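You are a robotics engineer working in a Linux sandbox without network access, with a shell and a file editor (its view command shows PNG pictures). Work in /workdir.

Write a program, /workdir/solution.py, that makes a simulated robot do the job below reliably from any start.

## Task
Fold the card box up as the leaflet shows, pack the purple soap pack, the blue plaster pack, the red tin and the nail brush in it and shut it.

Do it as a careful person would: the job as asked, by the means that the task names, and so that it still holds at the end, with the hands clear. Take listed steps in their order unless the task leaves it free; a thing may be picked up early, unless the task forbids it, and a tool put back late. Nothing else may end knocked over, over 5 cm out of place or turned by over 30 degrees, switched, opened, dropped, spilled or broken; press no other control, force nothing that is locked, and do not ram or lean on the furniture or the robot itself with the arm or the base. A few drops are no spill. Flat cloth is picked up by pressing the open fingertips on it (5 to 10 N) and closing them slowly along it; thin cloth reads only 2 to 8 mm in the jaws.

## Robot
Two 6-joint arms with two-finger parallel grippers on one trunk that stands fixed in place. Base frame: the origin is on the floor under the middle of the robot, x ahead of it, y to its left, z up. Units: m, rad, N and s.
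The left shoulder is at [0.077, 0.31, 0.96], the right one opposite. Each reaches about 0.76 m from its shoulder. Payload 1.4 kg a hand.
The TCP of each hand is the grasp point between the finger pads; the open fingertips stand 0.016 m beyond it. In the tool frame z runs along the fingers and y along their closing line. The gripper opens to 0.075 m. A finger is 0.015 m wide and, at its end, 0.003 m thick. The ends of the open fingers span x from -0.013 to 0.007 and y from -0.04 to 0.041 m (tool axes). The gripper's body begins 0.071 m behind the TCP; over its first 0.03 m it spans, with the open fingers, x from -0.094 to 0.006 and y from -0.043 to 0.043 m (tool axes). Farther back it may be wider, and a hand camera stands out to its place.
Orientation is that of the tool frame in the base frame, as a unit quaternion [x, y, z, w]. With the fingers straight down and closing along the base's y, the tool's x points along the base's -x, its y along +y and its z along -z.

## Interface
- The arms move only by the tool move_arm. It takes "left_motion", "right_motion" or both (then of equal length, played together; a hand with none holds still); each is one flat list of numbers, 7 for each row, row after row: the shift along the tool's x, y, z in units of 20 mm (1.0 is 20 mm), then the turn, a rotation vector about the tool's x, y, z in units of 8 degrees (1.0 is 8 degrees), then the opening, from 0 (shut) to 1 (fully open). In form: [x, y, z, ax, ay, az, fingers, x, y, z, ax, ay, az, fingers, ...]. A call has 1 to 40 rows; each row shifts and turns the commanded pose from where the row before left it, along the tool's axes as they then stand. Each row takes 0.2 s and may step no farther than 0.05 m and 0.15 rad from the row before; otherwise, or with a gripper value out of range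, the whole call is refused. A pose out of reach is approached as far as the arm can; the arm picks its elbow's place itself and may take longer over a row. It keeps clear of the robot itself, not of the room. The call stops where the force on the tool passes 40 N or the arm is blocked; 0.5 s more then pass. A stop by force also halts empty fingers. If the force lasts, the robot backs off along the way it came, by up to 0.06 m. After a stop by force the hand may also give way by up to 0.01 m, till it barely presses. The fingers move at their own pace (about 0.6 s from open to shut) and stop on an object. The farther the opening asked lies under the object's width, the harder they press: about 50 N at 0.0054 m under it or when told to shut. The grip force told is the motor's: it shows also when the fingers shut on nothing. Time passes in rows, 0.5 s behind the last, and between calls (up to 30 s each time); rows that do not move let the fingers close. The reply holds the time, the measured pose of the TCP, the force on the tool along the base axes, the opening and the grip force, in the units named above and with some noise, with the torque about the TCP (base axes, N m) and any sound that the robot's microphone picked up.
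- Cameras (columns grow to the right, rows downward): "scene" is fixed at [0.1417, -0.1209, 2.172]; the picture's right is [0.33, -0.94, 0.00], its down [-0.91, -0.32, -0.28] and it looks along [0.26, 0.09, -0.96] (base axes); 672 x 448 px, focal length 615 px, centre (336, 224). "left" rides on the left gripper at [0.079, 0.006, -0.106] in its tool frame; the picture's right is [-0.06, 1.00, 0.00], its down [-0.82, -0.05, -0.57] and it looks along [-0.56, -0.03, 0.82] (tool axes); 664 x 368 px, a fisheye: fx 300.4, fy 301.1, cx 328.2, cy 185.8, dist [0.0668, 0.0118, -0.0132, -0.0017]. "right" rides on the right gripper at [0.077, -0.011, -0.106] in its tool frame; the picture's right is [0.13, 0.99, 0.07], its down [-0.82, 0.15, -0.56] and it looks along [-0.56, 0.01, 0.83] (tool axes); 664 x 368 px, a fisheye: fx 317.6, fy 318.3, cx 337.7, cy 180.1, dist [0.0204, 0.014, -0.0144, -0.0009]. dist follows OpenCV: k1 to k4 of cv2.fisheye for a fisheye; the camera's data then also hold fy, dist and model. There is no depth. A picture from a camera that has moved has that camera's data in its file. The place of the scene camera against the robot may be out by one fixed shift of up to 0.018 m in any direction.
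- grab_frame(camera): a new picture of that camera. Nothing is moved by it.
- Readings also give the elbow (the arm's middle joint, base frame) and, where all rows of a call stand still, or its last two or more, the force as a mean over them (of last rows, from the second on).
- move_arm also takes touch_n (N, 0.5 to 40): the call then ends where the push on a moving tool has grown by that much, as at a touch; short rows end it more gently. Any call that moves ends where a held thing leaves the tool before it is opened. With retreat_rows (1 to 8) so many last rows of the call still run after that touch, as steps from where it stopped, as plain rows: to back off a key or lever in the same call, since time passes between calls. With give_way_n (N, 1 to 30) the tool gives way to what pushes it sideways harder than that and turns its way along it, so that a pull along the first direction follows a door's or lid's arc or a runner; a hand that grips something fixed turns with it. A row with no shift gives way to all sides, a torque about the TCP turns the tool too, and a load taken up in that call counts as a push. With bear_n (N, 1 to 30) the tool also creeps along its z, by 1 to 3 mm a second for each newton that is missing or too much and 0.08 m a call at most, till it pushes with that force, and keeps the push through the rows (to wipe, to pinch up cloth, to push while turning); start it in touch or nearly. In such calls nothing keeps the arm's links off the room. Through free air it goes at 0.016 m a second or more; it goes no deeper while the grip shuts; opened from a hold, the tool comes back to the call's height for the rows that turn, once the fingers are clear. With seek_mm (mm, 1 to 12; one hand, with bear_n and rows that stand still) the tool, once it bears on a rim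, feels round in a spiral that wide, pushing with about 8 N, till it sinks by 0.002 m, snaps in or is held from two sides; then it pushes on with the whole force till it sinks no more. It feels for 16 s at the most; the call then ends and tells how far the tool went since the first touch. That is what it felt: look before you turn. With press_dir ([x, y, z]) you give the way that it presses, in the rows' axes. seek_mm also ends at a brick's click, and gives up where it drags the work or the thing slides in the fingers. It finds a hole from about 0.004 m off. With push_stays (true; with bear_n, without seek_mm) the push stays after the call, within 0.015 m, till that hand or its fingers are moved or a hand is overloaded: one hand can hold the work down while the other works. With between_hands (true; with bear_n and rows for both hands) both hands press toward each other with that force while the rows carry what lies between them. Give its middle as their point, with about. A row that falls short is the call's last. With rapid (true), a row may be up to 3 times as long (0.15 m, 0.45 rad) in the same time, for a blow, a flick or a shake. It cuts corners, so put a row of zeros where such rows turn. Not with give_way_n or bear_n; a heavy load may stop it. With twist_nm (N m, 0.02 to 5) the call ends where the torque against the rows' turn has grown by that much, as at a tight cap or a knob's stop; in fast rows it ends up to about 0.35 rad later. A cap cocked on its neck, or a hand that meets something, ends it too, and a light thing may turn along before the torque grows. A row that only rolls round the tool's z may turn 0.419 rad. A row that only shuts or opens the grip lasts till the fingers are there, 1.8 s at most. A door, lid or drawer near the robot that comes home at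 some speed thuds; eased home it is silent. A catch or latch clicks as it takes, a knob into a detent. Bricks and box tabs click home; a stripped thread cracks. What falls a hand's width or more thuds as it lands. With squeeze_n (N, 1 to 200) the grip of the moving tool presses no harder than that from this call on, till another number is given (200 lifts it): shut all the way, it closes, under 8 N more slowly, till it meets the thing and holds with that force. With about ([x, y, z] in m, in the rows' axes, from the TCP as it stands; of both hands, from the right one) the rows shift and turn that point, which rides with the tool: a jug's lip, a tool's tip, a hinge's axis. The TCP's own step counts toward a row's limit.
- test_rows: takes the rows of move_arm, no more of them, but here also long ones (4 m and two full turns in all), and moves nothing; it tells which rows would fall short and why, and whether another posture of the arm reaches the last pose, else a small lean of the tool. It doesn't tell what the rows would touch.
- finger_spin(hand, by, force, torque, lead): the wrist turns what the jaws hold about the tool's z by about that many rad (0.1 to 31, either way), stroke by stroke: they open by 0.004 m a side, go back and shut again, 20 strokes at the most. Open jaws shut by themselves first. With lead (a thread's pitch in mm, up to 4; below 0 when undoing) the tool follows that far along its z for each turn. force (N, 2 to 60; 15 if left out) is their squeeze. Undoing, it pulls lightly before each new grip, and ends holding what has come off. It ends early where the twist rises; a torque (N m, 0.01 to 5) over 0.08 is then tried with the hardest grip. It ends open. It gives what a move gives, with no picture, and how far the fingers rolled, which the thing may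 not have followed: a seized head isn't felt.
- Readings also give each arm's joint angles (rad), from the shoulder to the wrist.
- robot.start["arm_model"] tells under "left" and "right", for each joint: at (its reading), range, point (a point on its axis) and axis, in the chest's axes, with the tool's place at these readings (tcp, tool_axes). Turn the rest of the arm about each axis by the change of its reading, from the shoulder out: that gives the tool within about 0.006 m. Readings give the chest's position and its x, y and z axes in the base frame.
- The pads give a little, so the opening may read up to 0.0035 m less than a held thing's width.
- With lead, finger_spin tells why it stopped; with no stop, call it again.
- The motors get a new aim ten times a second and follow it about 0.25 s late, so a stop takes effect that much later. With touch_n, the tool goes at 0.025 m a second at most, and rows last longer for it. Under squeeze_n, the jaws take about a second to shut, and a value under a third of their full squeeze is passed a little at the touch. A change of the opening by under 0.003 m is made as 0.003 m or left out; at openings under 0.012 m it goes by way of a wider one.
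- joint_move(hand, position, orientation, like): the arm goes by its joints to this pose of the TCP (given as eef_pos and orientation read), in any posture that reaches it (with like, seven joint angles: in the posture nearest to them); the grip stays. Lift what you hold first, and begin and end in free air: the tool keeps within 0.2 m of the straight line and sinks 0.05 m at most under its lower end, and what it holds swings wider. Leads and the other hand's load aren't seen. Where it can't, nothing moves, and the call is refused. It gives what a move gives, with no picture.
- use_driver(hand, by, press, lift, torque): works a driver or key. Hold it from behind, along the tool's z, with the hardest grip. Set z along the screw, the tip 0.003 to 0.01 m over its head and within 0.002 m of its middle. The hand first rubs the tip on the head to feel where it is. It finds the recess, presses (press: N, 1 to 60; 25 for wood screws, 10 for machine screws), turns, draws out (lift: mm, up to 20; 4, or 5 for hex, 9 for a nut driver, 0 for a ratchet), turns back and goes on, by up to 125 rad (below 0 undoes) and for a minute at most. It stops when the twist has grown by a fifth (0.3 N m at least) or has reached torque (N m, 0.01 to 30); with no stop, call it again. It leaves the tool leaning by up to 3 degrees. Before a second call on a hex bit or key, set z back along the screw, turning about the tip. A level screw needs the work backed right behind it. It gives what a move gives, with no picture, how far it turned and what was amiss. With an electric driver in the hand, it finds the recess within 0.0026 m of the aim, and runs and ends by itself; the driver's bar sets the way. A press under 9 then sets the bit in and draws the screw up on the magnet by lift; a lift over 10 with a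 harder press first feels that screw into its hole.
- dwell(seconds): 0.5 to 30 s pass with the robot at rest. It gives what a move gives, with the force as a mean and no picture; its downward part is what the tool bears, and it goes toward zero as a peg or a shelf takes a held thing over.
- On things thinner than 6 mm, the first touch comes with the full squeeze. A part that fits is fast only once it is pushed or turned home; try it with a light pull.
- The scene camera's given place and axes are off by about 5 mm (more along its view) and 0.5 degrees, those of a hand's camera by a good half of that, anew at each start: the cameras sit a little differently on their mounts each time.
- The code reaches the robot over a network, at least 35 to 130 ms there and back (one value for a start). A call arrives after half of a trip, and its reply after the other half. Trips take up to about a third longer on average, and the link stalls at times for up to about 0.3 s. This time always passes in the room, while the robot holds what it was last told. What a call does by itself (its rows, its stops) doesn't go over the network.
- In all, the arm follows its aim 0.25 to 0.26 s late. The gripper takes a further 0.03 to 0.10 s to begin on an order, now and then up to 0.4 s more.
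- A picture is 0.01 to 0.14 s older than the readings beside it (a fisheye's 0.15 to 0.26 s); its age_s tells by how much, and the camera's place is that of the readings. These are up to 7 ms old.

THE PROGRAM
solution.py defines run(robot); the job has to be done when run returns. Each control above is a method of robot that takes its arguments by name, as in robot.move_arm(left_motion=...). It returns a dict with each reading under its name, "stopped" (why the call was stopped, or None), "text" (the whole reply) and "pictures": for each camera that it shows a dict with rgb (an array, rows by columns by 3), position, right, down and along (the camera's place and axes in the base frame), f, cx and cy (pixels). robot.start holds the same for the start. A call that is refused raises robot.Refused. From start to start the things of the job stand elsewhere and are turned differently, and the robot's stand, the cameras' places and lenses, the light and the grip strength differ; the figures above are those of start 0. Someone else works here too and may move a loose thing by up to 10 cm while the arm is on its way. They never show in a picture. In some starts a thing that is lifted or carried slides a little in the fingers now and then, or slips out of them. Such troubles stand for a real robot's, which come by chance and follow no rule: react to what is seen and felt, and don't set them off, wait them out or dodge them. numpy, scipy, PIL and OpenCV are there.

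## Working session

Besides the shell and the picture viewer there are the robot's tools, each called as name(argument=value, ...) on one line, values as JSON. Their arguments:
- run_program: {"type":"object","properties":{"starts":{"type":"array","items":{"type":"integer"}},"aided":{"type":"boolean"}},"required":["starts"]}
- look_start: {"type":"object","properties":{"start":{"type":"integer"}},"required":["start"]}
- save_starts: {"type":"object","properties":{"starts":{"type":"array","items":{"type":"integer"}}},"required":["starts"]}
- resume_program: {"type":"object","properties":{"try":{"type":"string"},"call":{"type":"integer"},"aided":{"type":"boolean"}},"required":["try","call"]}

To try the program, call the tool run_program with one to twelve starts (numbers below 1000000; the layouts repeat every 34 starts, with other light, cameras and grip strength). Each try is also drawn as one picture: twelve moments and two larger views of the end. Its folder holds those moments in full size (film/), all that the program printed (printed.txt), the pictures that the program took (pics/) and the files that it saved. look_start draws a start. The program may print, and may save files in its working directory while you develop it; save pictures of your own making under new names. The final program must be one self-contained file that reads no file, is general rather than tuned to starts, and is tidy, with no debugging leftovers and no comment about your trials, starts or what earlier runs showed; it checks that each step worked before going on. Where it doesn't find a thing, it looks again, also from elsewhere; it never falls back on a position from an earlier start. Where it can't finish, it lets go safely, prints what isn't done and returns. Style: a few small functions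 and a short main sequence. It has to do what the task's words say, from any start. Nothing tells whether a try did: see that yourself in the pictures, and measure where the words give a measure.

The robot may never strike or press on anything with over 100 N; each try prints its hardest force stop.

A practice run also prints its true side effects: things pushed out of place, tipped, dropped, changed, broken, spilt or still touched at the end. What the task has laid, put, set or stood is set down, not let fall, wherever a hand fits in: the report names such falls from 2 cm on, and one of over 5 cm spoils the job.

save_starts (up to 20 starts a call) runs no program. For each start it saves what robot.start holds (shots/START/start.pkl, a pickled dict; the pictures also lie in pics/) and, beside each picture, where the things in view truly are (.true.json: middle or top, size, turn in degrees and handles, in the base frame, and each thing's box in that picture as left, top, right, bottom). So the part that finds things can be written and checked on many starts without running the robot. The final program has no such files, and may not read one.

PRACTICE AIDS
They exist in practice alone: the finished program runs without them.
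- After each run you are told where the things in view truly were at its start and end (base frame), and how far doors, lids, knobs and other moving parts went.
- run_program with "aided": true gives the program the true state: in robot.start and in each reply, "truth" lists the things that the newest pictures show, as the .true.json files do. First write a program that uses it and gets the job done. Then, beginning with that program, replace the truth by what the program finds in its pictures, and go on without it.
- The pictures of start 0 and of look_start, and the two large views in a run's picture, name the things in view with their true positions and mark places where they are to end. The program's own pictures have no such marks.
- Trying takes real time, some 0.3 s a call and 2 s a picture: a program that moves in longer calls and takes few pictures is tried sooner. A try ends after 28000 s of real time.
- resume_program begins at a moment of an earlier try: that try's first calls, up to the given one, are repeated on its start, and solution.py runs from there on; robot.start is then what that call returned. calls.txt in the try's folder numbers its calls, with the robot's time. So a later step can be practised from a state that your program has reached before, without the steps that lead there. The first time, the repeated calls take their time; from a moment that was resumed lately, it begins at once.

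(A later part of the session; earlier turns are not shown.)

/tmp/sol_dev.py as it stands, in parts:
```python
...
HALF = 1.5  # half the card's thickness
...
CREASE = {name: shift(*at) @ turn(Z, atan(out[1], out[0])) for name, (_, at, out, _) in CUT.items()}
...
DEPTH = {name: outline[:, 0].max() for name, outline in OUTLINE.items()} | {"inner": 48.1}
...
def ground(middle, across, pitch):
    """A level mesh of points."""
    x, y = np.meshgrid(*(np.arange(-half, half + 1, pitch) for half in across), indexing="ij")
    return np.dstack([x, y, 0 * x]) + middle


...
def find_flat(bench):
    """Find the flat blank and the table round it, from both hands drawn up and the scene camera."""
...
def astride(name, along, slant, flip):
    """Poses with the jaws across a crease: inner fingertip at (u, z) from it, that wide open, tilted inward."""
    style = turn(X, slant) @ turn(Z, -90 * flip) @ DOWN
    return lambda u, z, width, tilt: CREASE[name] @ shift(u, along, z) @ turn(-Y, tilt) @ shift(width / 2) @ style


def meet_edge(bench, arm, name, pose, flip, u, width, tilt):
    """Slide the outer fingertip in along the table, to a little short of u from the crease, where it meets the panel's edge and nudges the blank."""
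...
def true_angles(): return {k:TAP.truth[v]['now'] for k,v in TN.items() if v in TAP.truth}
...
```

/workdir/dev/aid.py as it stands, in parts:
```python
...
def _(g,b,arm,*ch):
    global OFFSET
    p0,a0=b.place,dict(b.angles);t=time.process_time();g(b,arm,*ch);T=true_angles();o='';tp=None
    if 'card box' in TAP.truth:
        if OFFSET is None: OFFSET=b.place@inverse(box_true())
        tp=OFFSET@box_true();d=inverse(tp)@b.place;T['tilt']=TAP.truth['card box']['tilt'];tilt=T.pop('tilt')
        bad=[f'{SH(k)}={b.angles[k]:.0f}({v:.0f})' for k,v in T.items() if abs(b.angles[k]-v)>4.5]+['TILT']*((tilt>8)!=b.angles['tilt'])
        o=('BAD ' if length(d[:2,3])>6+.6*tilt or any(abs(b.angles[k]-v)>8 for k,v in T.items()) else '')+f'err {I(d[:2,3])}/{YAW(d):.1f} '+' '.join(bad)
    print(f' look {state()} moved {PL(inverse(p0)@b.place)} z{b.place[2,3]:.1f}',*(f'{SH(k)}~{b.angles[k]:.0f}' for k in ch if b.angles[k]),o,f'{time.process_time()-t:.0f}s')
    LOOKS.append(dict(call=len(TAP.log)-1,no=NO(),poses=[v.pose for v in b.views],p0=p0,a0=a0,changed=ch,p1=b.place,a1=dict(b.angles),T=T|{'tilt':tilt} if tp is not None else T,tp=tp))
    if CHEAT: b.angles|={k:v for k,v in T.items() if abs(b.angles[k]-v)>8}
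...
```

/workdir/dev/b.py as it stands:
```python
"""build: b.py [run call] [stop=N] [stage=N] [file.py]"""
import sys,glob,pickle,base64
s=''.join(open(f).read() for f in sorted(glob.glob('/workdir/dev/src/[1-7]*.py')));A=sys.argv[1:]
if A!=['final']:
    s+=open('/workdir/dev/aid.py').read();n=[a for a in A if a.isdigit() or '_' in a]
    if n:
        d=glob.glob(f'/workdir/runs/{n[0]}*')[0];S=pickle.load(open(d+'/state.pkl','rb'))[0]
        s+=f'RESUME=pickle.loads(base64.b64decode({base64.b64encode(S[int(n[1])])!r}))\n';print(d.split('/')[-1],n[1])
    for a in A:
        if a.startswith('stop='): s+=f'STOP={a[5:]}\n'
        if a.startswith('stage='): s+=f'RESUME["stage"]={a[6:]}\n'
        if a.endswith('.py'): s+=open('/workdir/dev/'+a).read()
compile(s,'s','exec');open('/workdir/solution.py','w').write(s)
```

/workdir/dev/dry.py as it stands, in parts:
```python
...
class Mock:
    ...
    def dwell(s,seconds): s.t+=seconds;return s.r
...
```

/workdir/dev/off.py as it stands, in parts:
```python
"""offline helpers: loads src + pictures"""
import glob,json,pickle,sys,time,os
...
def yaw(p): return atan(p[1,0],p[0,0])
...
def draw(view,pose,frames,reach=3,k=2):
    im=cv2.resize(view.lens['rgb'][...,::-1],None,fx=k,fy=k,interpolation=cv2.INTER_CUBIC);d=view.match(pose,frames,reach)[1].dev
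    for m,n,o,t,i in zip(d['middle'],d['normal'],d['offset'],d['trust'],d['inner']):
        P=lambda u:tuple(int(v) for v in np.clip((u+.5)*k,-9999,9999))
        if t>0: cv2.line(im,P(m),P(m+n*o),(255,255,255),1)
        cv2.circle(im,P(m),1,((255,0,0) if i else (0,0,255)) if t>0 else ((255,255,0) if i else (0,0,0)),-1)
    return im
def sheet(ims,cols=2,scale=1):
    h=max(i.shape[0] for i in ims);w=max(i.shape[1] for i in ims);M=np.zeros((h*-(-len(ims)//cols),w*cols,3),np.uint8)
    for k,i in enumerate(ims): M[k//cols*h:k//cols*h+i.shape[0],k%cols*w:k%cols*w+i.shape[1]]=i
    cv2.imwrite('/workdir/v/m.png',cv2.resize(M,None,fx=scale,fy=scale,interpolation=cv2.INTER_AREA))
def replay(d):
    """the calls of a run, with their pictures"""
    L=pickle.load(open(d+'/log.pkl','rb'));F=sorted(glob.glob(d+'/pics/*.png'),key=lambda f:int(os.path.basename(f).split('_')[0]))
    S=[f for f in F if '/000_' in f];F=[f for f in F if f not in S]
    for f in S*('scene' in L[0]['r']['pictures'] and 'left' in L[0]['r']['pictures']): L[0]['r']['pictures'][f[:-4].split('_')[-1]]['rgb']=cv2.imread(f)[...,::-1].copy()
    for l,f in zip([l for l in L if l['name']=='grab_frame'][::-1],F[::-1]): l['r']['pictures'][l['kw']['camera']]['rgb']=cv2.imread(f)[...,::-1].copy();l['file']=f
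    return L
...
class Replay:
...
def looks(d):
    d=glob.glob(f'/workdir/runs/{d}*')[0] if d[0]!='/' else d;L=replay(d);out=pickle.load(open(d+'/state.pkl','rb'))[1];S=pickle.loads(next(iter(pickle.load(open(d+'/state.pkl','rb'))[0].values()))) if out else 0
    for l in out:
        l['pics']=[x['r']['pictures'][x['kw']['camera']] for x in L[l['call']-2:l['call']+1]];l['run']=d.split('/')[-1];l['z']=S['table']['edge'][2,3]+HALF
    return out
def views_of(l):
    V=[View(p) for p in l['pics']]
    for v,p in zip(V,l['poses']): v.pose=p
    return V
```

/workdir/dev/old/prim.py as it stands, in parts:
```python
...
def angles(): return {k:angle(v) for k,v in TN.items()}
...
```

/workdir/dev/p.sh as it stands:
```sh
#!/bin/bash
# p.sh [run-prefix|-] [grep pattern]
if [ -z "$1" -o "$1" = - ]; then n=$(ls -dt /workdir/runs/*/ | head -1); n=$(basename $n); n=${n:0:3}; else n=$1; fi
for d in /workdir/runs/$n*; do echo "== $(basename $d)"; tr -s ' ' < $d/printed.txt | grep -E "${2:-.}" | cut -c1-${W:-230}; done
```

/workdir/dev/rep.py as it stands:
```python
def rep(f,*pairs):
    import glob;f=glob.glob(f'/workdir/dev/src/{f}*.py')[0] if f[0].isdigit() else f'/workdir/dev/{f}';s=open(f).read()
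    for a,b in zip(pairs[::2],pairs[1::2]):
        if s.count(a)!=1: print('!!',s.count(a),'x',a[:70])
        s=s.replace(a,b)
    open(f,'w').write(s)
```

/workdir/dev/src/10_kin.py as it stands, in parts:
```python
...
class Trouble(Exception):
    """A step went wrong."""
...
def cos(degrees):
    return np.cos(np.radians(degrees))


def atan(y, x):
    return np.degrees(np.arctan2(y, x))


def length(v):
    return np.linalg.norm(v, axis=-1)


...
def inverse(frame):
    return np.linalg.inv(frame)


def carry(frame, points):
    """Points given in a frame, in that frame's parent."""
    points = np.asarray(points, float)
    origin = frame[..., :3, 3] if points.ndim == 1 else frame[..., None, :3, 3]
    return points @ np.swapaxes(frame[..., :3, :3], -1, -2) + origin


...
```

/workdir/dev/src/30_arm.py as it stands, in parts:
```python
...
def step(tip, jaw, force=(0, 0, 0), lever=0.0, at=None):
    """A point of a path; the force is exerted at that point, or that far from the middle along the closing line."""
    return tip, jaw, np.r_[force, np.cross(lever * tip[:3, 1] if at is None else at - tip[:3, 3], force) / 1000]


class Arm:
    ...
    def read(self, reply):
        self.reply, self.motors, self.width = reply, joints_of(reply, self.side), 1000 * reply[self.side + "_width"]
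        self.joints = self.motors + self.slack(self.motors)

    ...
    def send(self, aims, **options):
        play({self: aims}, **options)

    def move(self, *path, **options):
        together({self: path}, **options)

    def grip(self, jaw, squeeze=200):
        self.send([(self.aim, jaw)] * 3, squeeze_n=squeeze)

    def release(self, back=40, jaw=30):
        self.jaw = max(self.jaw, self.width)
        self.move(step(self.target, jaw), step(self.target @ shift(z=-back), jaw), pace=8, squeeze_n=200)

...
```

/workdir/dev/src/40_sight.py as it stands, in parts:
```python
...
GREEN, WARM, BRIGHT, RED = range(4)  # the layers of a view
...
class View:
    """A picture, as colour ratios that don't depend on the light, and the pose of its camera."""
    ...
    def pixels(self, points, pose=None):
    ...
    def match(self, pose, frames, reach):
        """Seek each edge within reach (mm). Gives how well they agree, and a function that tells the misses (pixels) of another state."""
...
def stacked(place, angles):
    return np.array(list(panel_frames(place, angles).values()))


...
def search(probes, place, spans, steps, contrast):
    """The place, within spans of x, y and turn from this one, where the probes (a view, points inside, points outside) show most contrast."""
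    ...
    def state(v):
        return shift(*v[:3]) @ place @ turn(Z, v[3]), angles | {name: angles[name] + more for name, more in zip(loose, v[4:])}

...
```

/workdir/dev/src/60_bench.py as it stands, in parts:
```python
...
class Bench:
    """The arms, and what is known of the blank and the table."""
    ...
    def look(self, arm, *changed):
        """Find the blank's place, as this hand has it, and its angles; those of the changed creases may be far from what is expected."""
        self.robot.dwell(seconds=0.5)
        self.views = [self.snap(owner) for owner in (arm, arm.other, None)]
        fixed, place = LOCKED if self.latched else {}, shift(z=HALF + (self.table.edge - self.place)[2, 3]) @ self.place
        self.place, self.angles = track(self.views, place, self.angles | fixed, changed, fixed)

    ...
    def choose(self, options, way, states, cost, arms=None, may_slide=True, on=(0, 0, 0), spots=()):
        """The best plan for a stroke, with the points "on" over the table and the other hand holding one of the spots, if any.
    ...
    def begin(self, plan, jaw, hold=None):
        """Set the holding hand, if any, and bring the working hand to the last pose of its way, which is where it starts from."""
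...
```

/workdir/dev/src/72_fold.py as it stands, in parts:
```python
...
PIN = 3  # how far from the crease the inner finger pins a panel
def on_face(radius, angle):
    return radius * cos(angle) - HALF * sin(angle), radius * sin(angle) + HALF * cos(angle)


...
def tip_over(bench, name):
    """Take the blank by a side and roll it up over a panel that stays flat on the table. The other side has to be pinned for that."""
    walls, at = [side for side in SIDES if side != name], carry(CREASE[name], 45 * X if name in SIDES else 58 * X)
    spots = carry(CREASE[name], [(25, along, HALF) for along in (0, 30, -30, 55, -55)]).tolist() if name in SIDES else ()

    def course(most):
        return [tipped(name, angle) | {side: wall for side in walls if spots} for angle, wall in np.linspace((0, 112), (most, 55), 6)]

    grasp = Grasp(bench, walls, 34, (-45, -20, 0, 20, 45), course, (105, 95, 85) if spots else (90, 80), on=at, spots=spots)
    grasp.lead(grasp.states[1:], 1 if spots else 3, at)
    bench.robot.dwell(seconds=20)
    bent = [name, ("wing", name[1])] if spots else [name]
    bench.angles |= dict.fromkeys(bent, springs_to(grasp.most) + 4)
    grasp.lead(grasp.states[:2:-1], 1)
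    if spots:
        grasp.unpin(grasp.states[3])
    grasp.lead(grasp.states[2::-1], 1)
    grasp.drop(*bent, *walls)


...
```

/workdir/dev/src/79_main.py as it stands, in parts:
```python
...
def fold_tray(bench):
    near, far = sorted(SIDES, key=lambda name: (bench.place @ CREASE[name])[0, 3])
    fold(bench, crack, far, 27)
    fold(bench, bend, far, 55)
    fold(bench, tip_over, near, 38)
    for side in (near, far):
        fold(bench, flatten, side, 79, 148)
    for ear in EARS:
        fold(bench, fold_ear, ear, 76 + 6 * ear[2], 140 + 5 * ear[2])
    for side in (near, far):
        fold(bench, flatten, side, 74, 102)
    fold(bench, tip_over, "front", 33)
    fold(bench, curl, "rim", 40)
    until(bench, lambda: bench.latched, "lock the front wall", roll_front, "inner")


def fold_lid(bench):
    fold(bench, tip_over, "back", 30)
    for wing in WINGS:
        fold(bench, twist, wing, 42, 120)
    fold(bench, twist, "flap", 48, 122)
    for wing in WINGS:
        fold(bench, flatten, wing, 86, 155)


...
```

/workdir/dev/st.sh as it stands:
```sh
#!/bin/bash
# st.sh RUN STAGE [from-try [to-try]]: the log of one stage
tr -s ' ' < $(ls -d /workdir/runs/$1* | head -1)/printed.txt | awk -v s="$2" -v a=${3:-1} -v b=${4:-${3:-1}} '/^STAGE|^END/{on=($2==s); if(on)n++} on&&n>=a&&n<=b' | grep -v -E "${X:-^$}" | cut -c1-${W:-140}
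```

```bash
cd /workdir/dev; cat > /tmp/ed.py <<'E'
from rep import rep
rep('79','wing, 86, 155','wing, 84, 160','bend, far, 55','bend, far, 66')
rep('72','[(25, along, HALF)','[(22, along, HALF)')
s=open('aid.py').read()
s=s.replace("length(d[:2,3])>6+.6*tilt or any(abs(b.angles[k]-v)>8 for k,v in T.items())","length(d[:2,3])>8+.9*tilt or any(abs(b.angles[k]-v)>(18 if k in('rim','inner') else 12) for k,v in T.items())")
open('aid.py','w').write(s)
E
./py /tmp/ed.py; cat > sum.py <<'E'
"""short summary of the runs with this prefix"""
import sys,glob,re,os
R=sorted(glob.glob('/workdir/runs/*'));P=sys.argv[1] if len(sys.argv)>1 else os.path.basename(R[-1])[:3]
for d in glob.glob(f'/workdir/runs/{P}*'):
    print('==',os.path.basename(d));o='';seen=set();last=None;bad=None;prev=None
    for l in open(d+'/printed.txt'):
        l=' '.join(l.split()) if l[:1]!=' ' else ' '+' '.join(l.split());w=l.split()
        if l.startswith('STAGE'):
            no=next(x for x in w if x[0]=='#');v=next((x for x in w[4:] if x.startswith(w[3]+'=')),'')
            o+=f' {w[1]}{no}' if w[1]!=last else f' AGAIN({w[2]} {v}){no}';last=w[1]
        elif 'SLIDE' in l: o+='s'
        elif 'ASIDE' in l: o+='a'
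        elif 'BAD' in l:
            k=tuple(re.findall(r'(\S+)=\S+\(',l[l.index('BAD'):]))
            if k!=bad: o+=f' [{w[1]} {l[l.index("BAD")+8:][:60]}]'
            bad=k
        elif '>>' in l:
            if 'left the tool' not in l and 'click' not in l: o+=' <'+re.sub(r'out of reach, approached as far as the arm can|the arm |; the commanded.*| and [\d.]+ rad','',l[4:])[:90]+'>'
        elif re.match('END|CRASH',l): o+='\n'+l[:330]
        elif re.match('[a-zT]',l):
            if l!=prev: o+=' !'+l.split(': ',1)[-1][:60]+'!'
            prev=l
    print(o)
E
./py b.py
```

```text
(no output)
```

run_program(starts=[102,103,104,106,109,110,114,126], aided=true)

```text
start 102: the simulator could not run this start; take another

start 103: the simulator could not run this start; take another

start 104: the simulator could not run this start; take another

start 106: the simulator could not run this start; take another

start 109: the simulator could not run this start; take another

start 110: the simulator could not run this start; take another

start 114: the simulator could not run this start; take another

start 126: the simulator could not run this start; take another
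```

```bash
cd /workdir/dev; ./py sum.py
```

```text
== 088_start109

== 088_start106
 1#93asaa
== 088_start110
 1#92sa !the fingers lost the card's edge! AGAIN(crack s-=16)#176
== 088_start114
 1#93sa !the soap pack is not in the hand! AGAIN(crack )#124sa
== 088_start104
 1#93 AGAIN(crack s+=19)#129
== 088_start103
 1#94as !the fingers lost the card's edge! AGAIN(crack s+=6)#172
== 088_start102
 1#93s !the fingers lost the card's edge! AGAIN(crack )#156s
== 088_start126
 1#93aas
```

```bash
cd /workdir/dev; free -g | head -2; for s in 088_start110 088_start104 088_start103 088_start102 085_start111; do ./st.sh $s 1 | awk '/chose crack/{on=1} on' | grep -v -E "withdraw|travel" | head -12; done; tail -c 300 ../runs/088_start109/printed.txt; ls ../runs/088_start109
```

```text
               total        used        free      shared  buff/cache   available
Mem:               3           0           3           0           0           3
 chose crack l 40 -1 62 sc14 60s
 look #160 moved -3,-1/-0 z761.9 err 0,2/-0.0 0s
 meet_edge #161 |l -138,-40,13 e-1,0,-3 F0,0,-1 w49.7
 meet_edge #162 |l -132,-42,1 e5,-2,0 F0,0,-4 w49.4
 meet_edge #163 box=410,88/-173 |l -121,-41,1 e-4,-1,-1 F1,1,-5 w49.7
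 insist #164 box=409,87/-173 |l -120,-41,1 e-3,-1,-1 F2,1,-4 w49.7
 insist #165 box=405,86/-172 |l -116,-41,2 e1,-1,0 F3,1,-4 w49.7
 crack #166 |l -124,-40,0 e-1,0,0 F-1,0,-21 w49.4
 grip #167 |l -125,-40,0 e-1,0,-1 F-1,0,-21 w47.8
 crack #168 box=403,86/-172 s-=16 |l -98,-41,7 e10,-1,-17 F-1,-1,-11 w11.6
fold ('side', -1): the fingers lost the card's edge
 look #176 moved 8,-1/2 z763.6 s-~16 err 2,0/-0.1 1s
 chose crack r -40 1 54 sc14 0s
 look #114 moved 2,0/0 z755.5 err 0,0/0.0 1s
 meet_edge #115 |r 134,-38,13 e-2,2,-3 F0,-1,2 w49.9
 meet_edge #116 |r 132,-40,2 e-5,0,0 F0,0,-3 w49.9
 meet_edge #117 box=350,-50/-3 |r 118,-41,2 e1,-1,0 F-1,0,-2 w49.9
 crack #118 |r 125,-41,1 e2,-1,0 F1,0,-20 w49.9
 grip #119 s+=1 |r 127,-41,1 e3,-1,1 F1,0,-20 w46.8
 crack #120 box=349,-50/-3 s+=55 |r 110,-43,23 e-1,-3,1 F2,1,-14 w46.3
 crack #122 box=362,-53/-2 s+=20 |r 112,-45,3 e-7,-5,-11 F-1,-1,-6 w0.0
 release #123 box=359,-52/-3 s+=19 |r 98,-41,59 e1,-1,0 F0,0,-1 w60.0
 look #129 moved 11,-2/-0 z755.2 s+~21 err -1,-2/0.3 1s
 chose crack r -40 1 62 sc13 35s
 look #158 moved 2,0/-0 z742.8 err 0,0/-0.2 0s
 meet_edge #159 |r 139,-38,19 e2,2,3 F0,-1,3 w49.9
 meet_edge #160 |r 133,-39,2 e-3,1,0 F0,-1,0 w49.9
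 meet_edge #161 box=400,-90/-6 |r 117,-40,2 e0,0,0 F-1,0,-1 w50.2
 crack #162 |r 125,-41,1 e1,-1,0 F0,0,-20 w49.9
 grip #163 |r 125,-41,1 e1,-1,0 F0,0,-20 w49.0
 crack #164 box=399,-91/-6 s+=6 |r 97,-44,3 e-11,-4,-21 F-1,-1,-9 w0.0
fold ('side', 1): the fingers lost the card's edge
 look #172 moved -9,1/-2 z743.4 s+~7 err -1,0/0.1 1s
 chose crack l 40 -1 62 sc11 38s
 look #142 moved -6,-1/-0 z747.1 err -5,2/-0.2 1s
 meet_edge #143 |l -136,-40,13 e1,0,-3 F0,0,2 w49.9
 meet_edge #144 |l -133,-38,7 e4,2,5 F0,-1,-3 w49.8
 meet_edge #145 box=418,59/-175 |l -115,-40,1 e1,0,-1 F1,0,-3 w49.9
 crack #146 |l -118,-40,-3 e5,0,-4 F-1,0,-20 w49.8
 grip #147 box=416,58/-174 |l -135,-41,-4 e-12,-1,-5 F1,-1,-16 w0.2
 crack #148 box=386,66/-171 |l -93,-54,-4 e15,-14,-29 F2,0,-8 w0.0
fold ('side', -1): the fingers lost the card's edge
 look #156 moved 45,-7/6 z746.7 err -1,0/0.3 1s
 chose crack r -40 1 62 sc12 68s
 look #183 moved 1,0/-0 z740.2 err 1,1/-0.1 1s
 meet_edge #184 |r 135,-42,11 e-2,-2,-5 F0,-1,4 w49.9
 meet_edge #185 |r 131,-42,2 e-6,-2,0 F0,0,-3 w49.9
 meet_edge #186 box=402,-93/-7 |r 117,-41,2 e0,-1,0 F-1,0,-1 w50.2
 crack #187 |r 125,-42,1 e1,-2,1 F0,0,-20 w50.2
 grip #188 |r 125,-42,1 e2,-2,1 F0,0,-20 w47.7
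 crack #189 box=400,-94/-7 s+=24 |r 98,-45,8 e-10,-5,-17 F-1,-1,-10 w7.7
fold ('side', 1): the fingers lost the card's edge
 look #197 moved -6,-2/-2 z740.9 s+~23 err -1,1/-0.0 4s
  find_flat #1 box=488,-238/12 soap=506,190,756/163 plas=428,-565,756/23 tin=623,239,755/-121 nail=425,-491,757/32 |l -104,361,260 e0,1,-3 F0,0,2 w75.0
pics
printed.txt
solution.py
```

```bash
cd /workdir/dev; cat > e1.py <<'E'

def crack(bench, name):
    def way(along, flip, tilt):
        pose = astride(name, along, 0, flip)
        return [pose(DEPTH[name] + 14, -HALF, -48, -8), pose(3, 6, 42, tilt), pose(0, 70, 50, 0)]
    for S,P,t0,lv in [(9,20,-3,.25),(14,24,-3,.25),(18,28,-3,.25),(9,20,-6,0),(14,24,-6,0),(18,28,-6,0)]:
        plan = bench.choose(product((-40, 0, 40), (1, -1), (46, 54, 62)), way, [{name: 0}] * 2, lambda along, flip, tilt: abs(along) / 80 - tilt / 2, on=carry(CREASE[name], 70 * X))
        arm, (along, flip, most), rest = plan.arm, plan.option, 0
        pose, span = astride(name, along, 0, flip), (DEPTH[name] - PIN) * cos(rest)
        def at(tilt, jaw, force):
            lever = -flip * span * (0.5 if tilt > -1 else lv)
            return step(bench.place @ pose(*on_face(PIN, rest + max(tilt,-3) + 3), span, tilt), jaw, -force * Z, lever)
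        def say():
            T=inverse(bench.place@CREASE[name])@arm.pose
            return f'{atan(flip*T[2,1],flip*T[0,1]):.1f}/{true_angles()[name]:.1f}/w{arm.width:.1f}'
        bench.begin(plan, 50)
        meet_edge(bench, arm, name, pose, flip, DEPTH[name], span + 2, -8);o=[say()]
        arm.move(at(t0, span + 2, P), pace=2);o+=[say()]
        arm.grip(0, S);o+=[say(),arm.reply[arm.side+'_grasp_force']]
        for t in (2,7,12,15):
            arm.move(at(t,0,P),pace=3);o+=[say()]
            if arm.width<40: break
        else:
            bench.robot.dwell(seconds=5);arm.move(at(t,0,P));o+=[say()]
            arm.move(at(-3,0,P),pace=3)
        print('exp',S,P,t0,lv,*o)
        arm.release(50, span + 12)
    raise Done
E
./py b.py e1.py
```

```text
(no output)
```

run_program(starts=[103,110,104], aided=true)

```text
start 103: the program ran to its end; ended at 477 s after 259 calls; force stops 0; side effects: none; picture: runs/089_start103/film.png
truly, at the start (base frame, m): card box middle [0.466, -0.126, 0.743], turned 11.0 degrees; purple soap pack middle [0.633, 0.099, 0.752], turned 18.0 degrees; card box inside top [0.466, -0.124, 0.744], turned 11.0 degrees; blue plaster pack middle [0.376, -0.557, 0.751], turned -114.0 degrees; red tin middle [0.706, 0.274, 0.751], turned -13.0 degrees; nail brush middle [0.372, -0.458, 0.752], turned -156.0 degrees; card box left front ear middle [0.368, -0.255, 0.743], turned to -0.0 degrees (shut 90.0, open 0.0); card box inner wall middle [0.499, -0.287, 0.743], turned to -0.0 degrees (shut 90.0, open 0.0); card box wall top middle [0.493, -0.259, 0.743], turned to -0.0 degrees (shut 90.0, open 0.0); card box left side middle [0.347, -0.15, 0.743], turned to 0.0 degrees (shut 90.0, open 0.0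); card box front wall middle [0.487, -0.231, 0.743], turned to -0.0 degrees (shut 90.0, open 0.0); card box lid flap middle [0.406, 0.175, 0.743], turned to 0.0 degrees (shut 90.0, open 0.0); card box left back ear middle [0.326, -0.045, 0.743], turned to 0.0 degrees (shut 90.0, open 0.0); card box right front ear middle [0.607, -0.207, 0.743], turned to -0.0 degrees (shut 90.0, open 0.0); card box back wall middle [0.445, -0.021, 0.743], turned to -0.0 degrees (shut 90.0, open 0.0); card box right side middle [0.586, -0.102, 0.743], turned to 0.0 degrees (shut 90.0, open 0.0)
truly, at the end (base frame, m): card box middle [0.373, -0.075, 0.743], turned -10.0 degrees; purple soap pack middle [0.537, 0.378, 0.752], turned 1.0 degrees; card box inside top [0.373, -0.073, 0.744], turned -10.0 degrees; blue plaster pack middle [0.376, -0.557, 0.751], turned -114.0 degrees; red tin middle [0.706, 0.274, 0.751], turned -13.0 degrees; nail brush middle [0.372, -0.458, 0.752], turned -156.0 degrees; card box right side middle [0.493, -0.097, 0.747], turned to 9.1 degrees (shut 90.0, open 0.0); card box right front ear middle [0.474, -0.202, 0.747], turned to 1.1 degrees (shut 90.0, open 0.0); card box front wall middle [0.354, -0.181, 0.743], turned to 0.7 degrees (shut 90.0, open 0.0); card box right back ear middle [0.512, 0.008, 0.747], turned to 0.0 degrees (shut 90.0, open 0.0); card box wall top middle [0.349, -0.209, 0.743], turned to -0.0 degrees (shut 90.0, open 0.0); card box inner wall middle [0.344, -0.237, 0.744], turned to -0.0 degrees (shut 90.0, open 0.0); card box back wall middle [0.392, 0.03, 0.743], turned to -0.0 degrees (shut 90.0, open 0.0); card box left side middle [0.253, -0.054, 0.743], turned to -0.0 degrees (shut 90.0, open 0.0); card box right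 lid wing middle [0.52, 0.114, 0.743], turned to 1.0 degrees (shut 90.0, open 0.0); card box left front ear middle [0.234, -0.159, 0.743], turned to -0.0 degrees (shut 90.0, open 0.0)
truly, parts that move: card box left front ear turns from 90 (shut) to 0 (open) degrees: -0 at the start, -0 to -0 on the way, -0 at the end; card box inner wall turns from 90 (shut) to 0 (open) degrees: -0 at the start, -0 to -0 on the way, -0 at the end; card box wall top turns from 90 (shut) to 0 (open) degrees: -0 at the start, -0 to -0 on the way, -0 at the end; card box left side turns from 90 (shut) to 0 (open) degrees: 0 at the start, 0 to 0 on the way, -0 at the end; card box front wall turns from 90 (shut) to 0 (open) degrees: -0 at the start, -0 to 0.7 on the way, 0.7 at the end; card box lid flap turns from 90 (shut) to 0 (open) degrees: 0 at the start, 0 to 0 on the way, -0 at the end; card box left back ear turns from 90 (shut) to 0 (open) degrees: 0 at the start, 0 to 0 on the way, 0 at the end; card box right front ear turns from 90 (shut) to 0 (open) degrees: -0 at the start, -0 to 1.1 on the way, 1.1 at the end

start 110: the program ran to its end; ended at 915 s after 486 calls; force stops 0; side effects: cw kit on the floor; cw kit left dust is still touched; picture: runs/089_start110/film.png
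truly, at the start (base frame, m): card box middle [0.483, -0.062, 0.748], turned 156.0 degrees; purple soap pack middle [0.389, -0.491, 0.758], turned -155.0 degrees; card box inside top [0.482, -0.064, 0.75], turned 156.0 degrees; blue plaster pack middle [0.631, 0.183, 0.757], turned 22.0 degrees; red tin middle [0.676, 0.282, 0.757], turned 160.0 degrees; nail brush middle [0.544, -0.57, 0.759], turned -111.0 degrees; card box right lid wing middle [0.294, -0.211, 0.748], turned to 0.0 degrees (shut 90.0, open 0.0); card box lid middle [0.398, -0.253, 0.748], turned to -0.0 degrees (shut 90.0, open 0.0); card box lid flap middle [0.358, -0.342, 0.748], turned to 0.0 degrees (shut 90.0, open 0.0); card box right back ear middle [0.328, -0.11, 0.748], turned to 0.0 degrees (shut 90.0, open 0.0); card box back wall middle [0.439, -0.16, 0.748], turned to -0.0 degrees (shut 90.0, open 0.0); card box left lid wing middle [0.498, -0.302, 0.748], turned to 0.0 degrees (shut 90.0, open 0.0); card box right side middle [0.371, -0.013, 0.748], turned to -0.0 degrees (shut 90.0, open 0.0); card box left back ear middle [0.551, -0.209, 0.748], turned to 0.0 degrees (shut 90.0, open 0.0); card box left side middle [0.594, -0.112, 0.748], turned to -0.0 degrees (shut 90.0, open 0.0); card box right front ear middle [0.415, 0.086, 0.748], turned to -0.0 degrees (shut 90.0, open 0.0)
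truly, at the end (base frame, m): card box middle [0.187, 0.237, 0.08], turned 18.0 degrees; purple soap pack middle [0.389, -0.491, 0.758], turned -155.0 degrees; card box inside top [0.187, 0.235, 0.079], turned 18.0 degrees; blue plaster pack middle [0.516, 0.415, 0.757], turned 1.0 degrees; red tin middle [0.676, 0.282, 0.757], turned 160.0 degrees; nail brush middle [0.544, -0.57, 0.759], turned -111.0 degrees
truly, parts that move: card box right lid wing turns from 90 (shut) to 0 (open) degrees: 0 at the start, 0 to 0 on the way, -0 at the end; card box lid turns from 90 (shut) to 0 (open) degrees: -0 at the start, -0 to -0 on the way, 0 at the end; card box lid flap turns from 90 (shut) to 0 (open) degrees: 0 at the start, 0 to 0 on the way, -0 at the end; card box right back ear turns from 90 (shut) to 0 (open) degrees: 0 at the start, 0 to 0 on the way, 0 at the end; card box back wall turns from 90 (shut) to 0 (open) degrees: -0 at the start, -0 to 0.1 on the way, -0 at the end; card box left lid wing turns from 90 (shut) to 0 (open) degrees: 0 at the start, 0 to 0.2 on the way, 0.2 at the end; card box right side turns from 90 (shut) to 0 (open) degrees: -0 at the start, -0 to -0 on the way, -0 at the end; card box left back ear turns from 90 (shut) to 0 (open) degrees: 0 at the start, 0 to 0 on the way, 0 at the end

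start 104: the program ran to its end; ended at 415 s after 218 calls; force stops 0; side effects: none; picture: runs/089_start104/film.png
truly, at the start (base frame, m): card box middle [0.353, -0.051, 0.744], turned -2.0 degrees; purple soap pack middle [0.386, 0.379, 0.753], turned 88.0 degrees; card box inside top [0.353, -0.049, 0.745], turned -2.0 degrees; blue plaster pack middle [0.477, -0.371, 0.752], turned -101.0 degrees; red tin middle [0.262, -0.422, 0.752], turned -72.0 degrees; nail brush middle [0.521, 0.413, 0.753], turned -154.0 degrees; card box front wall middle [0.348, -0.158, 0.744], turned to -0.0 degrees (shut 90.0, open 0.0); card box wall top middle [0.347, -0.187, 0.744], turned to -0.0 degrees (shut 90.0, open 0.0); card box inner wall middle [0.345, -0.215, 0.744], turned to -0.0 degrees (shut 90.0, open 0.0); card box right front ear middle [0.47, -0.164, 0.744], turned to -0.0 degrees (shut 90.0, open 0.0); card box lid middle [0.362, 0.158, 0.744], turned to 0.0 degrees (shut 90.0, open 0.0); card box left lid wing middle [0.25, 0.166, 0.744], turned to 0.0 degrees (shut 90.0, open 0.0); card box left front ear middle [0.226, -0.153, 0.744], turned to -0.0 degrees (shut 90.0, open 0.0); card box back wall middle [0.357, 0.056, 0.744], turned to -0.0 degrees (shut 90.0, open 0.0); card box left back ear middle [0.235, 0.061, 0.744], turned to 0.0 degrees (shut 90.0, open 0.0); card box right side middle [0.475, -0.056, 0.744], turned to 0.0 degrees (shut 90.0, open 0.0)
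truly, at the end (base frame, m): card box middle [0.321, -0.044, 0.744], turned -6.0 degrees; purple soap pack middle [0.386, 0.379, 0.753], turned 88.0 degrees; card box inside top [0.321, -0.042, 0.745], turned -6.0 degrees; blue plaster pack middle [0.477, -0.371, 0.752], turned -101.0 degrees; red tin middle [0.262, -0.422, 0.752], turned -72.0 degrees; nail brush middle [0.521, 0.413, 0.753], turned -154.0 degrees; card box right side middle [0.442, -0.057, 0.748], turned to 9.9 degrees (shut 90.0, open 0.0); card box right front ear middle [0.43, -0.164, 0.748], turned to 0.1 degrees (shut 90.0, open 0.0); card box right back ear middle [0.454, 0.049, 0.748], turned to 0.0 degrees (shut 90.0, open 0.0); card box front wall middle [0.309, -0.15, 0.744], turned to 0.7 degrees (shut 90.0, open 0.0); card box back wall middle [0.333, 0.063, 0.744], turned to 0.0 degrees (shut 90.0, open 0.0); card box wall top middle [0.306, -0.179, 0.745], turned to -0.0 degrees (shut 90.0, open 0.0); card box inner wall middle [0.303, -0.207, 0.745], turned to -0.0 degrees (shut 90.0, open 0.0); card box right lid wing middle [0.455, 0.155, 0.744], turned to 0.9 degrees (shut 90.0, open 0.0); card box lid middle [0.344, 0.164, 0.744], turned to -0.0 degrees (shut 90.0, open 0.0); card box left side middle [0.2, -0.03, 0.744], turned to 0.0 degrees (shut 90.0, open 0.0)
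truly, parts that move: card box front wall turns from 90 (shut) to 0 (open) degrees: -0 at the start, -0 to 0.8 on the way, 0.7 at the end; card box wall top turns from 90 (shut) to 0 (open) degrees: -0 at the start, -0 to -0 on the way, -0 at the end; card box inner wall turns from 90 (shut) to 0 (open) degrees: -0 at the start, -0 to -0 on the way, -0 at the end; card box right front ear turns from 90 (shut) to 0 (open) degrees: -0 at the start, -0 to 0.1 on the way, 0.1 at the end; card box lid turns from 90 (shut) to 0 (open) degrees: 0 at the start, 0 to 0 on the way, -0 at the end; card box left lid wing turns from 90 (shut) to 0 (open) degrees: 0 at the start, 0 to 0 on the way, 0 at the end; card box left front ear turns from 90 (shut) to 0 (open) degrees: -0 at the start, -0 to -0 on the way, -0 at the end; card box back wall turns from 90 (shut) to 0 (open) degrees: -0 at the start, -0 to 0.2 on the way, 0 at the end
```

```bash
cd /workdir/dev; ./p.sh - '^exp|CRASH|^fold'
```

```text
== 089_start103
exp 9 20 -3 0.25 -7.9/-0.0/w50.2 -2.4/0.0/w49.9 -2.3/0.1/w49.0 10.5 2.5/4.9/w49.0 7.3/9.8/w49.0 12.2/14.9/w48.6 15.1/17.9/w48.6 15.2/17.9/w48.3
exp 14 24 -3 0.25 -7.6/4.2/w49.9 -2.5/4.2/w49.6 -2.4/4.8/w49.0 11.7 2.3/9.6/w49.0 6.9/14.5/w48.6 11.8/18.6/w48.6 14.8/21.5/w48.6 14.8/21.5/w48.6
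exp 18 28 -3 0.25 -7.9/6.4/w50.2 -2.8/6.5/w50.2 -2.9/6.6/w49.3 14.7 2.2/11.6/w48.6 7.0/16.3/w48.3 12.1/21.4/w48.0 15.1/24.4/w48.0 15.1/24.3/w47.7
exp 9 20 -6 0 -8.4/8.1/w49.9 -6.0/8.2/w49.3 -4.9/8.2/w40.6 5.6 2.5/14.6/w41.0 7.8/18.5/w41.0 12.2/1.7/w22.4
exp 14 24 -6 0 -7.8/6.9/w49.9 -5.7/6.9/w49.0 -4.7/6.9/w40.6 13.0 2.3/13.9/w40.6 7.5/18.9/w40.6 12.4/23.9/w40.6 15.5/26.9/w40.6 15.5/27.0/w40.6
exp 18 28 -6 0 -7.8/8.5/w49.9 -5.7/8.6/w49.3 -4.8/8.6/w41.9 14.4 2.3/15.3/w41.9 7.4/20.5/w41.9 12.3/25.4/w41.9 15.3/28.3/w41.9 15.4/28.3/w41.9
== 089_start104
exp 9 20 -3 0.25 -8.3/-0.0/w49.9 -2.3/0.0/w49.9 -2.3/-0.0/w49.0 11.1 2.6/4.9/w49.0 7.4/9.7/w48.7 12.1/14.6/w48.7 15.3/17.9/w48.5 15.4/18.0/w48.5
exp 14 24 -3 0.25 -8.1/4.3/w49.9 -2.8/4.3/w49.4 -2.7/4.5/w49.0 13.4 2.2/9.4/w48.7 7.2/14.3/w48.5 11.8/19.0/w48.5 14.9/22.2/w48.5 15.0/22.2/w48.5
exp 18 28 -3 0.25 -8.3/6.8/w49.7 -2.9/6.8/w49.2 -2.7/6.8/w48.5 15.6 1.9/11.8/w48.5 7.1/16.9/w48.2 11.8/21.8/w48.2 14.3/24.3/w48.0 14.9/24.7/w48.0
exp 9 20 -6 0 -8.0/8.2/w49.7 -5.3/8.2/w49.2 -4.3/8.3/w42.5 10.6 2.7/15.4/w42.5 7.9/20.6/w42.5 12.8/25.5/w42.5 15.8/28.4/w42.5 15.9/28.4/w42.5
exp 14 24 -6 0 -8.1/9.3/w50.4 -5.0/9.3/w49.9 -4.0/9.4/w43.9 12.2 2.5/16.1/w43.9 7.4/20.9/w43.9 12.4/26.1/w43.9 15.4/29.0/w43.9 15.8/29.3/w43.9
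exp 18 28 -6 0 -8.0/10.5/w49.7 -4.8/10.6/w49.0 -4.2/10.7/w43.7 16.7 2.3/17.4/w43.7 7.2/22.4/w43.7 12.0/27.3/w43.7 14.8/30.0/w43.7 14.9/30.1/w43.7
== 089_start110
exp 9 20 -3 0.25 -8.8/-0.0/w50.5 -2.6/0.0/w50.5 -2.4/-0.0/w48.9 8.9 2.1/4.6/w48.9 7.1/9.8/w48.6 11.8/14.6/w48.6 14.6/17.4/w48.6 14.8/17.5/w48.6
fold ('side', -1): the box has moved
fold ('side', -1): the plaster pack isn't where it was
fold ('side', -1): the plaster pack isn't in sight
fold ('side', 1): the plaster pack isn't in sight
fold ('side', 1): the plaster pack isn't in sight
fold ('side', 1): the plaster pack isn't in sight
fold ('side', 1): the plaster pack isn't in sight
fold ('side', 1): the plaster pack isn't in sight
```

```bash
cd /workdir/dev; tr -s ' ' < ../runs/089_start110/printed.txt | awk '/chose crack/{on=1} on' | sed -n '9,52p' | cut -c1-140
```

```text
 grip #171 |l -124,-39,0 e-1,1,0 F-1,0,-19 w48.9
 crack #172 s-=5 |l -124,-39,2 e0,1,-1 F-2,0,-23 w48.9
 crack #173 s-=10 |l -123,-39,4 e0,1,-1 F-2,0,-22 w48.6
 crack #174 s-=15 |l -121,-39,6 e2,1,-1 F-2,0,-21 w48.6
 crack #175 s-=17 |l -120,-40,6 e2,0,-2 F-2,0,-22 w48.6
 crack #177 s-=18 |l -120,-40,6 e2,0,-3 F-1,0,-20 w48.6
 crack #178 s-=0 |l -124,-39,0 e0,1,-1 F-1,0,-19 w48.3
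exp 9 20 -3 0.25 -8.8/-0.0/w50.5 -2.6/0.0/w50.5 -2.4/-0.0/w48.9 8.9 2.1/4.6/w48.9 7.1/9.8/w48.6 11.8/14.6/w48.6 14.6/17.4/w48.6 14.8/17.5/w4
 release #179 box=338,63/173t30 s-=4 |l -122,-40,46 e4,0,-4 F0,-1,2 w59.9
 chose crack l 40 -1 62 sc14 0s
 >> #180 heard: thud
 travel #180 box=265,113/32t105 |l -121,-39,70 e1,1,0 F0,0,2 w50.0
 >> #181 heard: thud
 look #184 box=176,227/14t147 moved -119,-119/-29 z760.5 BAD err 278,-123/135.9 TILT 1s
fold ('side', -1): the box has moved
 withdraw #185 box=174,226/14t150 |l -40,70,71 e1,1,0 F0,-1,2 w69.9
 withdraw #186 |l -41,71,152 e0,2,-4 F0,-1,4 w75.1
 travel #188 box=174,227/14t150 |l 287,-158,259 e-2,3,1 F1,0,1 w75.1
 look #192 moved 1,3/0 z760.4 BAD err 277,-126/136.1 TILT 1s
STAGE 1 crack s- t360 #192 box=174,227/14t150 s-=4
 ASIDE plas 528,420/-0
 look #197 moved -4,-79/0 z760.6 BAD err 334,-71/136.4 TILT 1s
fold ('side', -1): the plaster pack isn't where it was
 withdraw #198 |l 101,-144,97 e0,0,-1 F0,0,0 w75.1
 withdraw #199 |l 110,-138,179 e-1,1,-2 F0,0,0 w75.1
 look #204 moved 1,-21/1 z759.6 BAD err 348,-55/136.9 TILT 1s
STAGE 1 crack s- t377 #204 box=174,227/14t150 s-=4
 travel #206 box=175,227/14t150 |l 174,172,257 e3,-1,1 F0,0,-1 w75.1
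 travel #209 box=175,227/15t150 |l 242,18,258 e2,3,0 F0,0,-1 w75.1
 travel #223 box=175,228/15t150 |l 211,-103,277 e2,2,0 F0,0,-1 w75.1
 travel #233 box=176,228/15t150 |r -159,727,260 e-5,0,7 F0,0,-3 w75.1
fold ('side', -1): the plaster pack isn't in sight
 look #251 moved 5,0/1 z761.1 s-~87 BAD err 341,-58/137.3 s-=87(4) TILT 1s
STAGE 3 tip_over s+ t466 #251 box=176,228/15t150 s-=4
 travel #256 box=176,229/15t150 |l 242,13,255 e6,4,-1 F0,0,-1 w75.1
 travel #260 box=177,229/15t150 |r -11,519,259 e2,2,5 F0,0,-4 w75.1
 travel #266 box=177,229/15t151 |r -140,732,259 e1,1,7 F-1,0,-4 w75.1
 travel #281 box=177,230/15t151 |l 121,275,261 e4,-1,2 F0,0,-2 w75.1
 travel #284 box=178,230/15t151 |l 145,28,259 e7,-3,-3 F0,1,1 w75.1
 travel #288 box=178,230/16t151 |r 37,413,260 e-2,-2,6 F0,-1,-3 w75.1
 travel #294 box=178,230/16t150 |r -144,732,257 e-4,2,6 F0,0,-3 w75.1
fold ('side', 1): the plaster pack isn't in sight
 look #298 moved 2,0/0 z761.2 s-~87 BAD err 336,-64/136.4 s-=87(4) TILT 1s
STAGE 3 tip_over s+ t556 #298 box=178,230/16t150 s-=4
```

```bash
cd /workdir/dev; grep -E "SURVEY|SLIDE|box=" ../runs/089_start110/printed.txt | head -14 | cut -c1-120; cat > /tmp/a.py <<'E'
exec(open('/workdir/dev/off.py').read())
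d='/workdir/runs/089_start110';Ls=looks(d);l=[l for l in Ls if l['no']<170][-1]
S=pickle.loads(next(iter(pickle.load(open(d+'/state.pkl','rb'))[0].values())));E=S['table']['edge']
print(carry(inverse(E),carry(l['p1'],[0*Y,60*Y])))
ims=[]
for v in views_of(l):
    im=draw(v,v.pose,stacked(l['p1'],l['a1']),k=1)
    for p in v.pixels(carry(E,np.linspace(-500*Y,500*Y,60))): cv2.circle(im,tuple(int(x) for x in np.clip(p,-999,999)),1,(0,255,255),-1)
    ims.append(im)
sheet(ims[1:])
L=pickle.load(open(d+'/log.pkl','rb'));print(np.reshape(L[179]['kw']['left_motion'],(-1,7))*[20,20,20,8,8,8,75])
E
./py /tmp/a.py
```

```text
  find_flat #1 box=483,-62/156 soap=389,-491,758/-155 plas=631,183,757/22 tin=676,282,757/160 nail=544,-570,759/-111 |l 
SURVEY #100  491,-59/156 edge 188,0/0 leaflet 759,-219/-19
STAGE 1 crack s- t192 #100 box=483,-62/156
 SLIDE 491,-59/156 > 380,60/178
  meet_edge #141 box=485,-58/156 |r 0,300,2 e0,2,0 F0,-1,2 w50.0
  insist #142 box=486,-56/156 |r 0,299,2 e0,1,0 F0,-1,1 w50.0
  meet_edge #144 box=486,-55/156 |l 0,-174,4 e0,3,2 F0,0,-4 w50.5
  insist #148 box=485,-60/156 |l -1,-159,2 e-1,-2,0 F1,5,3 w50.8
  shove #150 box=365,62/179 |r 40,216,0 e2,1,0 F1,-2,-1 w50.2 |l 224,-209,-2 e12,1,-4 F0,1,2 w50.5
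  shove #151 box=365,60/179 |r 3,307,71 e3,-2,0 F0,1,1 w50.0
  shove #152 box=365,58/179 |l 0,-168,74 e0,3,1 F1,-1,2 w50.5
  insist #168 box=363,58/180 |l -119,-39,2 e-3,1,0 F2,0,0 w50.5
  insist #169 box=355,56/-179 |l -112,-39,3 e5,1,1 F2,0,1 w50.5
  release #179 box=338,63/173t30 s-=4 |l -122,-40,46 e4,0,-4 F0,-1,2 w59.9
[[187.7  61.5   2. ]
 [186.6   1.5   2. ]]
[[ 10.8 -13.3 -35.3   3.2   4.2  -0.1  54. ]
 [ 12.3 -12.6 -35.7   3.2   4.2   0.1  59.6]
 [  2.9  -7.1 -29.3   2.6   0.9   0.1  59.6]
 [ -0.1  -0.1  -7.2   0.   -0.    0.   59.6]
 [ -0.1  -0.1  -7.2   0.   -0.    0.   59.6]
 [ -0.1  -0.1  -7.2   0.   -0.   -0.   59.6]
 [ -0.1  -0.1  -7.2   0.   -0.   -0.   59.6]
 [ -0.1  -0.1  -7.2   0.   -0.   -0.   59.6]
 [ -0.1  -0.1  -7.2   0.   -0.   -0.   59.6]
 [  0.   -0.    0.    0.   -0.   -0.   59.6]]
```

View /workdir/v/m.png

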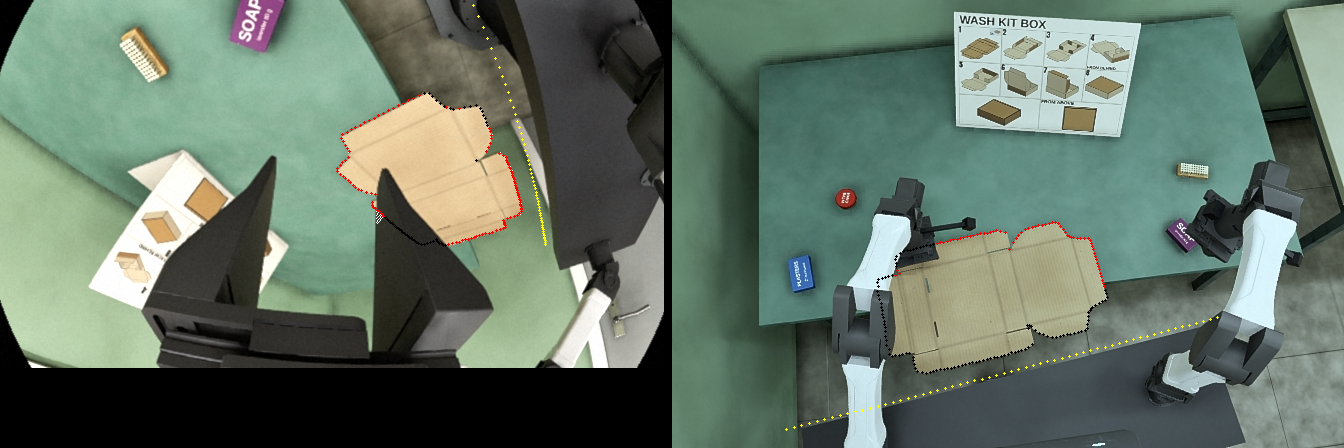

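```bash
cd /workdir/dev; cat > /tmp/ed.py <<'E'
from rep import rep
rep('45','''def tints(view, points):
    """How much greener, warmer and brighter than the table these points look."""
    spots = view.at(view.pixels(ground((500, 0, points[0, 0, 2]), (250, 450), 10))).reshape(-1, 4)
    spots = spots[spots[:, BRIGHT] > 4]
    usual = np.median(spots[spots[:, RED] <= 0.6 * np.percentile(spots[:, RED], 3)], axis=0) if len(spots) else np.nan
    return np.moveaxis(view.at(view.pixels(points)) - usual, -1, 0)[:3]
''','''def table_colour(view, height):
    spots = view.at(view.pixels(ground((500, 0, height), (250, 450), 10))).reshape(-1, 4)
    spots = spots[spots[:, BRIGHT] > 4]
    return np.median(spots[spots[:, RED] <= 0.6 * np.percentile(spots[:, RED], 3)], axis=0) if len(spots) else np.nan


def tints(view, points):
    """How much greener, warmer and brighter than the table these points look."""
    return np.moveaxis(view.at(view.pixels(points)) - table_colour(view, points[0, 0, 2]), -1, 0)[:3]
''')
rep('40','''        pairs = [[view.at(view.pixels(carry(places, points))) for points in pair] for view, *pair in probes if len(pair[0])]
        return sum(np.clip(np.nan_to_num(contrast(a - b)), -0.3, 1).mean(-1) for a, b in pairs)
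''','''        seen = [[view] + [view.at(view.pixels(carry(places, points))) for points in pair] for view, *pair in probes if len(pair[0])]
        return sum(np.clip(np.nan_to_num(contrast(view, a, a - b)), -0.3, 1).mean(-1) for view, a, b in seen) + np.zeros(len(places))
''','lambda d: np.minimum(-d[..., GREEN] / 0.15','lambda view, inside, d: np.minimum(-d[..., GREEN] / 0.15')
rep('47','lambda d: np.minimum(-d[..., GREEN], 0.2','lambda view, inside, d: np.minimum(-d[..., GREEN], 0.2',
'''(10, 1, 2),
                           lambda d: np.minimum(d[..., GREEN], 0.2 + d[..., BRIGHT]) / 0.2)''','''(10, 1, 2), brink)''',
'''        self.leaflet = search(''','''        def brink(view, inside, change):
            alike = length((inside - table_colour(view, height))[..., :2]) < 0.2
            return alike * np.minimum(change[..., GREEN], 0.2 + change[..., BRIGHT]) / 0.2

        self.leaflet = search(''')
rep('72','''    arm.move(at(-3, span + 2, 20 - rest / 3), pace=2)
    arm.grip(0, 9)
    arm.move(*(at(tilt, 0, 20 - tilt / 8) for tilt in np.linspace(0, most, 5)), pace=3)
    if arm.width < span - 12:
        raise Trouble("the fingers lost the card's edge")
''','''    arm.move(at(-3, span + 2, 24 - rest / 3), pace=2)
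    arm.grip(0, 13)
    for tilt in np.linspace(2, most, 7):
        arm.move(at(tilt, 0, 24 - tilt / 7), pace=2)
        if arm.width < span - 14:
            raise Trouble("the fingers lost the card's edge")
''','- rest, 0, 11), pace=6)','- rest, 0, 21), pace=4)')
rep('30','''        self.jaw = max(self.jaw, self.width)
        self.move(step(self.target, jaw), step''','''        if self.load.any():
            self.send([(self.aim, max(self.jaw, self.width + 1))])
        self.move(step(self.target, max(self.jaw, self.width)), step(self.target, jaw), step''')
rep('79','for _ in range(5):','for _ in range(7):')
E
./py /tmp/ed.py; cat > edge.py <<'E'
exec(open('/workdir/dev/off.py').read())
out={}
for d in sorted(glob.glob('/workdir/runs/0[6-9]*')):
    n=d.split('start')[-1]
    if n in out or not os.path.exists(d+'/log.pkl') or 'RESUMED' in open(d+'/printed.txt').read(300): continue
    L=pickle.load(open(d+'/log.pkl','rb'));F=[f for f in sorted(glob.glob(d+'/pics/*.png'),key=lambda f:int(os.path.basename(f).split('_')[0])) if '/000_' not in f]
    G=[l for l in L if l['name']=='grab_frame']
    if len(F)!=len(G): print(n,'pics',len(F),len(G));continue
    for l,f in zip(G[:9],F): l['r']['pictures'][l['kw']['camera']]['rgb']=cv2.imread(f)[...,::-1].copy()
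    b=Bench(Replay(L))
    try: find_flat(b)
    except AssertionError as e: print(n,'skip');continue
    old=[l for l in open(d+'/printed.txt') if 'SURVEY' in l]
    v=View(G[0]['r']['pictures']['scene']);v.pose=b.scene;im=v.lens['rgb'][...,::-1].copy();E=b.table.edge
    for p in v.pixels(carry(E,np.linspace(-b.table.ends[1]*Y,b.table.ends[0]*Y,60))): cv2.circle(im,tuple(int(x) for x in np.clip(p,-999,999)),2,(0,255,255),-1)
    cv2.putText(im,n,(5,40),0,1.5,(0,0,255),3);out[n]=im;print(n,f'{E[0,3]:.0f}/{yaw(E):.0f}',old[0].split('edge')[1].split()[0] if old else '',end='; ')
sheet(list(out.values()),5,.4)
E
./py edge.py
```

```text
16 skip
16 skip
16 skip
16 skip
16 skip
16 skip
16 skip
16 skip
16 skip
34 skip
38 skip
43 skip
56 skip
37 skip
39 skip
44 skip
42 365/-7 ; 58 300/-6 ; 70 190/-2 185,0/-2; 73 265/7 265,0/7; 84 248/-4 250,0/-4; 105 305/-6 305,0/-6; 107 255/8 255,0/8; 108 235/2 232,0/2; 111 288/-2 288,0/-2; 103 330/-5 158,0/-1; 104 182/-2 182,0/-2; 110 358/-6 188,0/0; 
```

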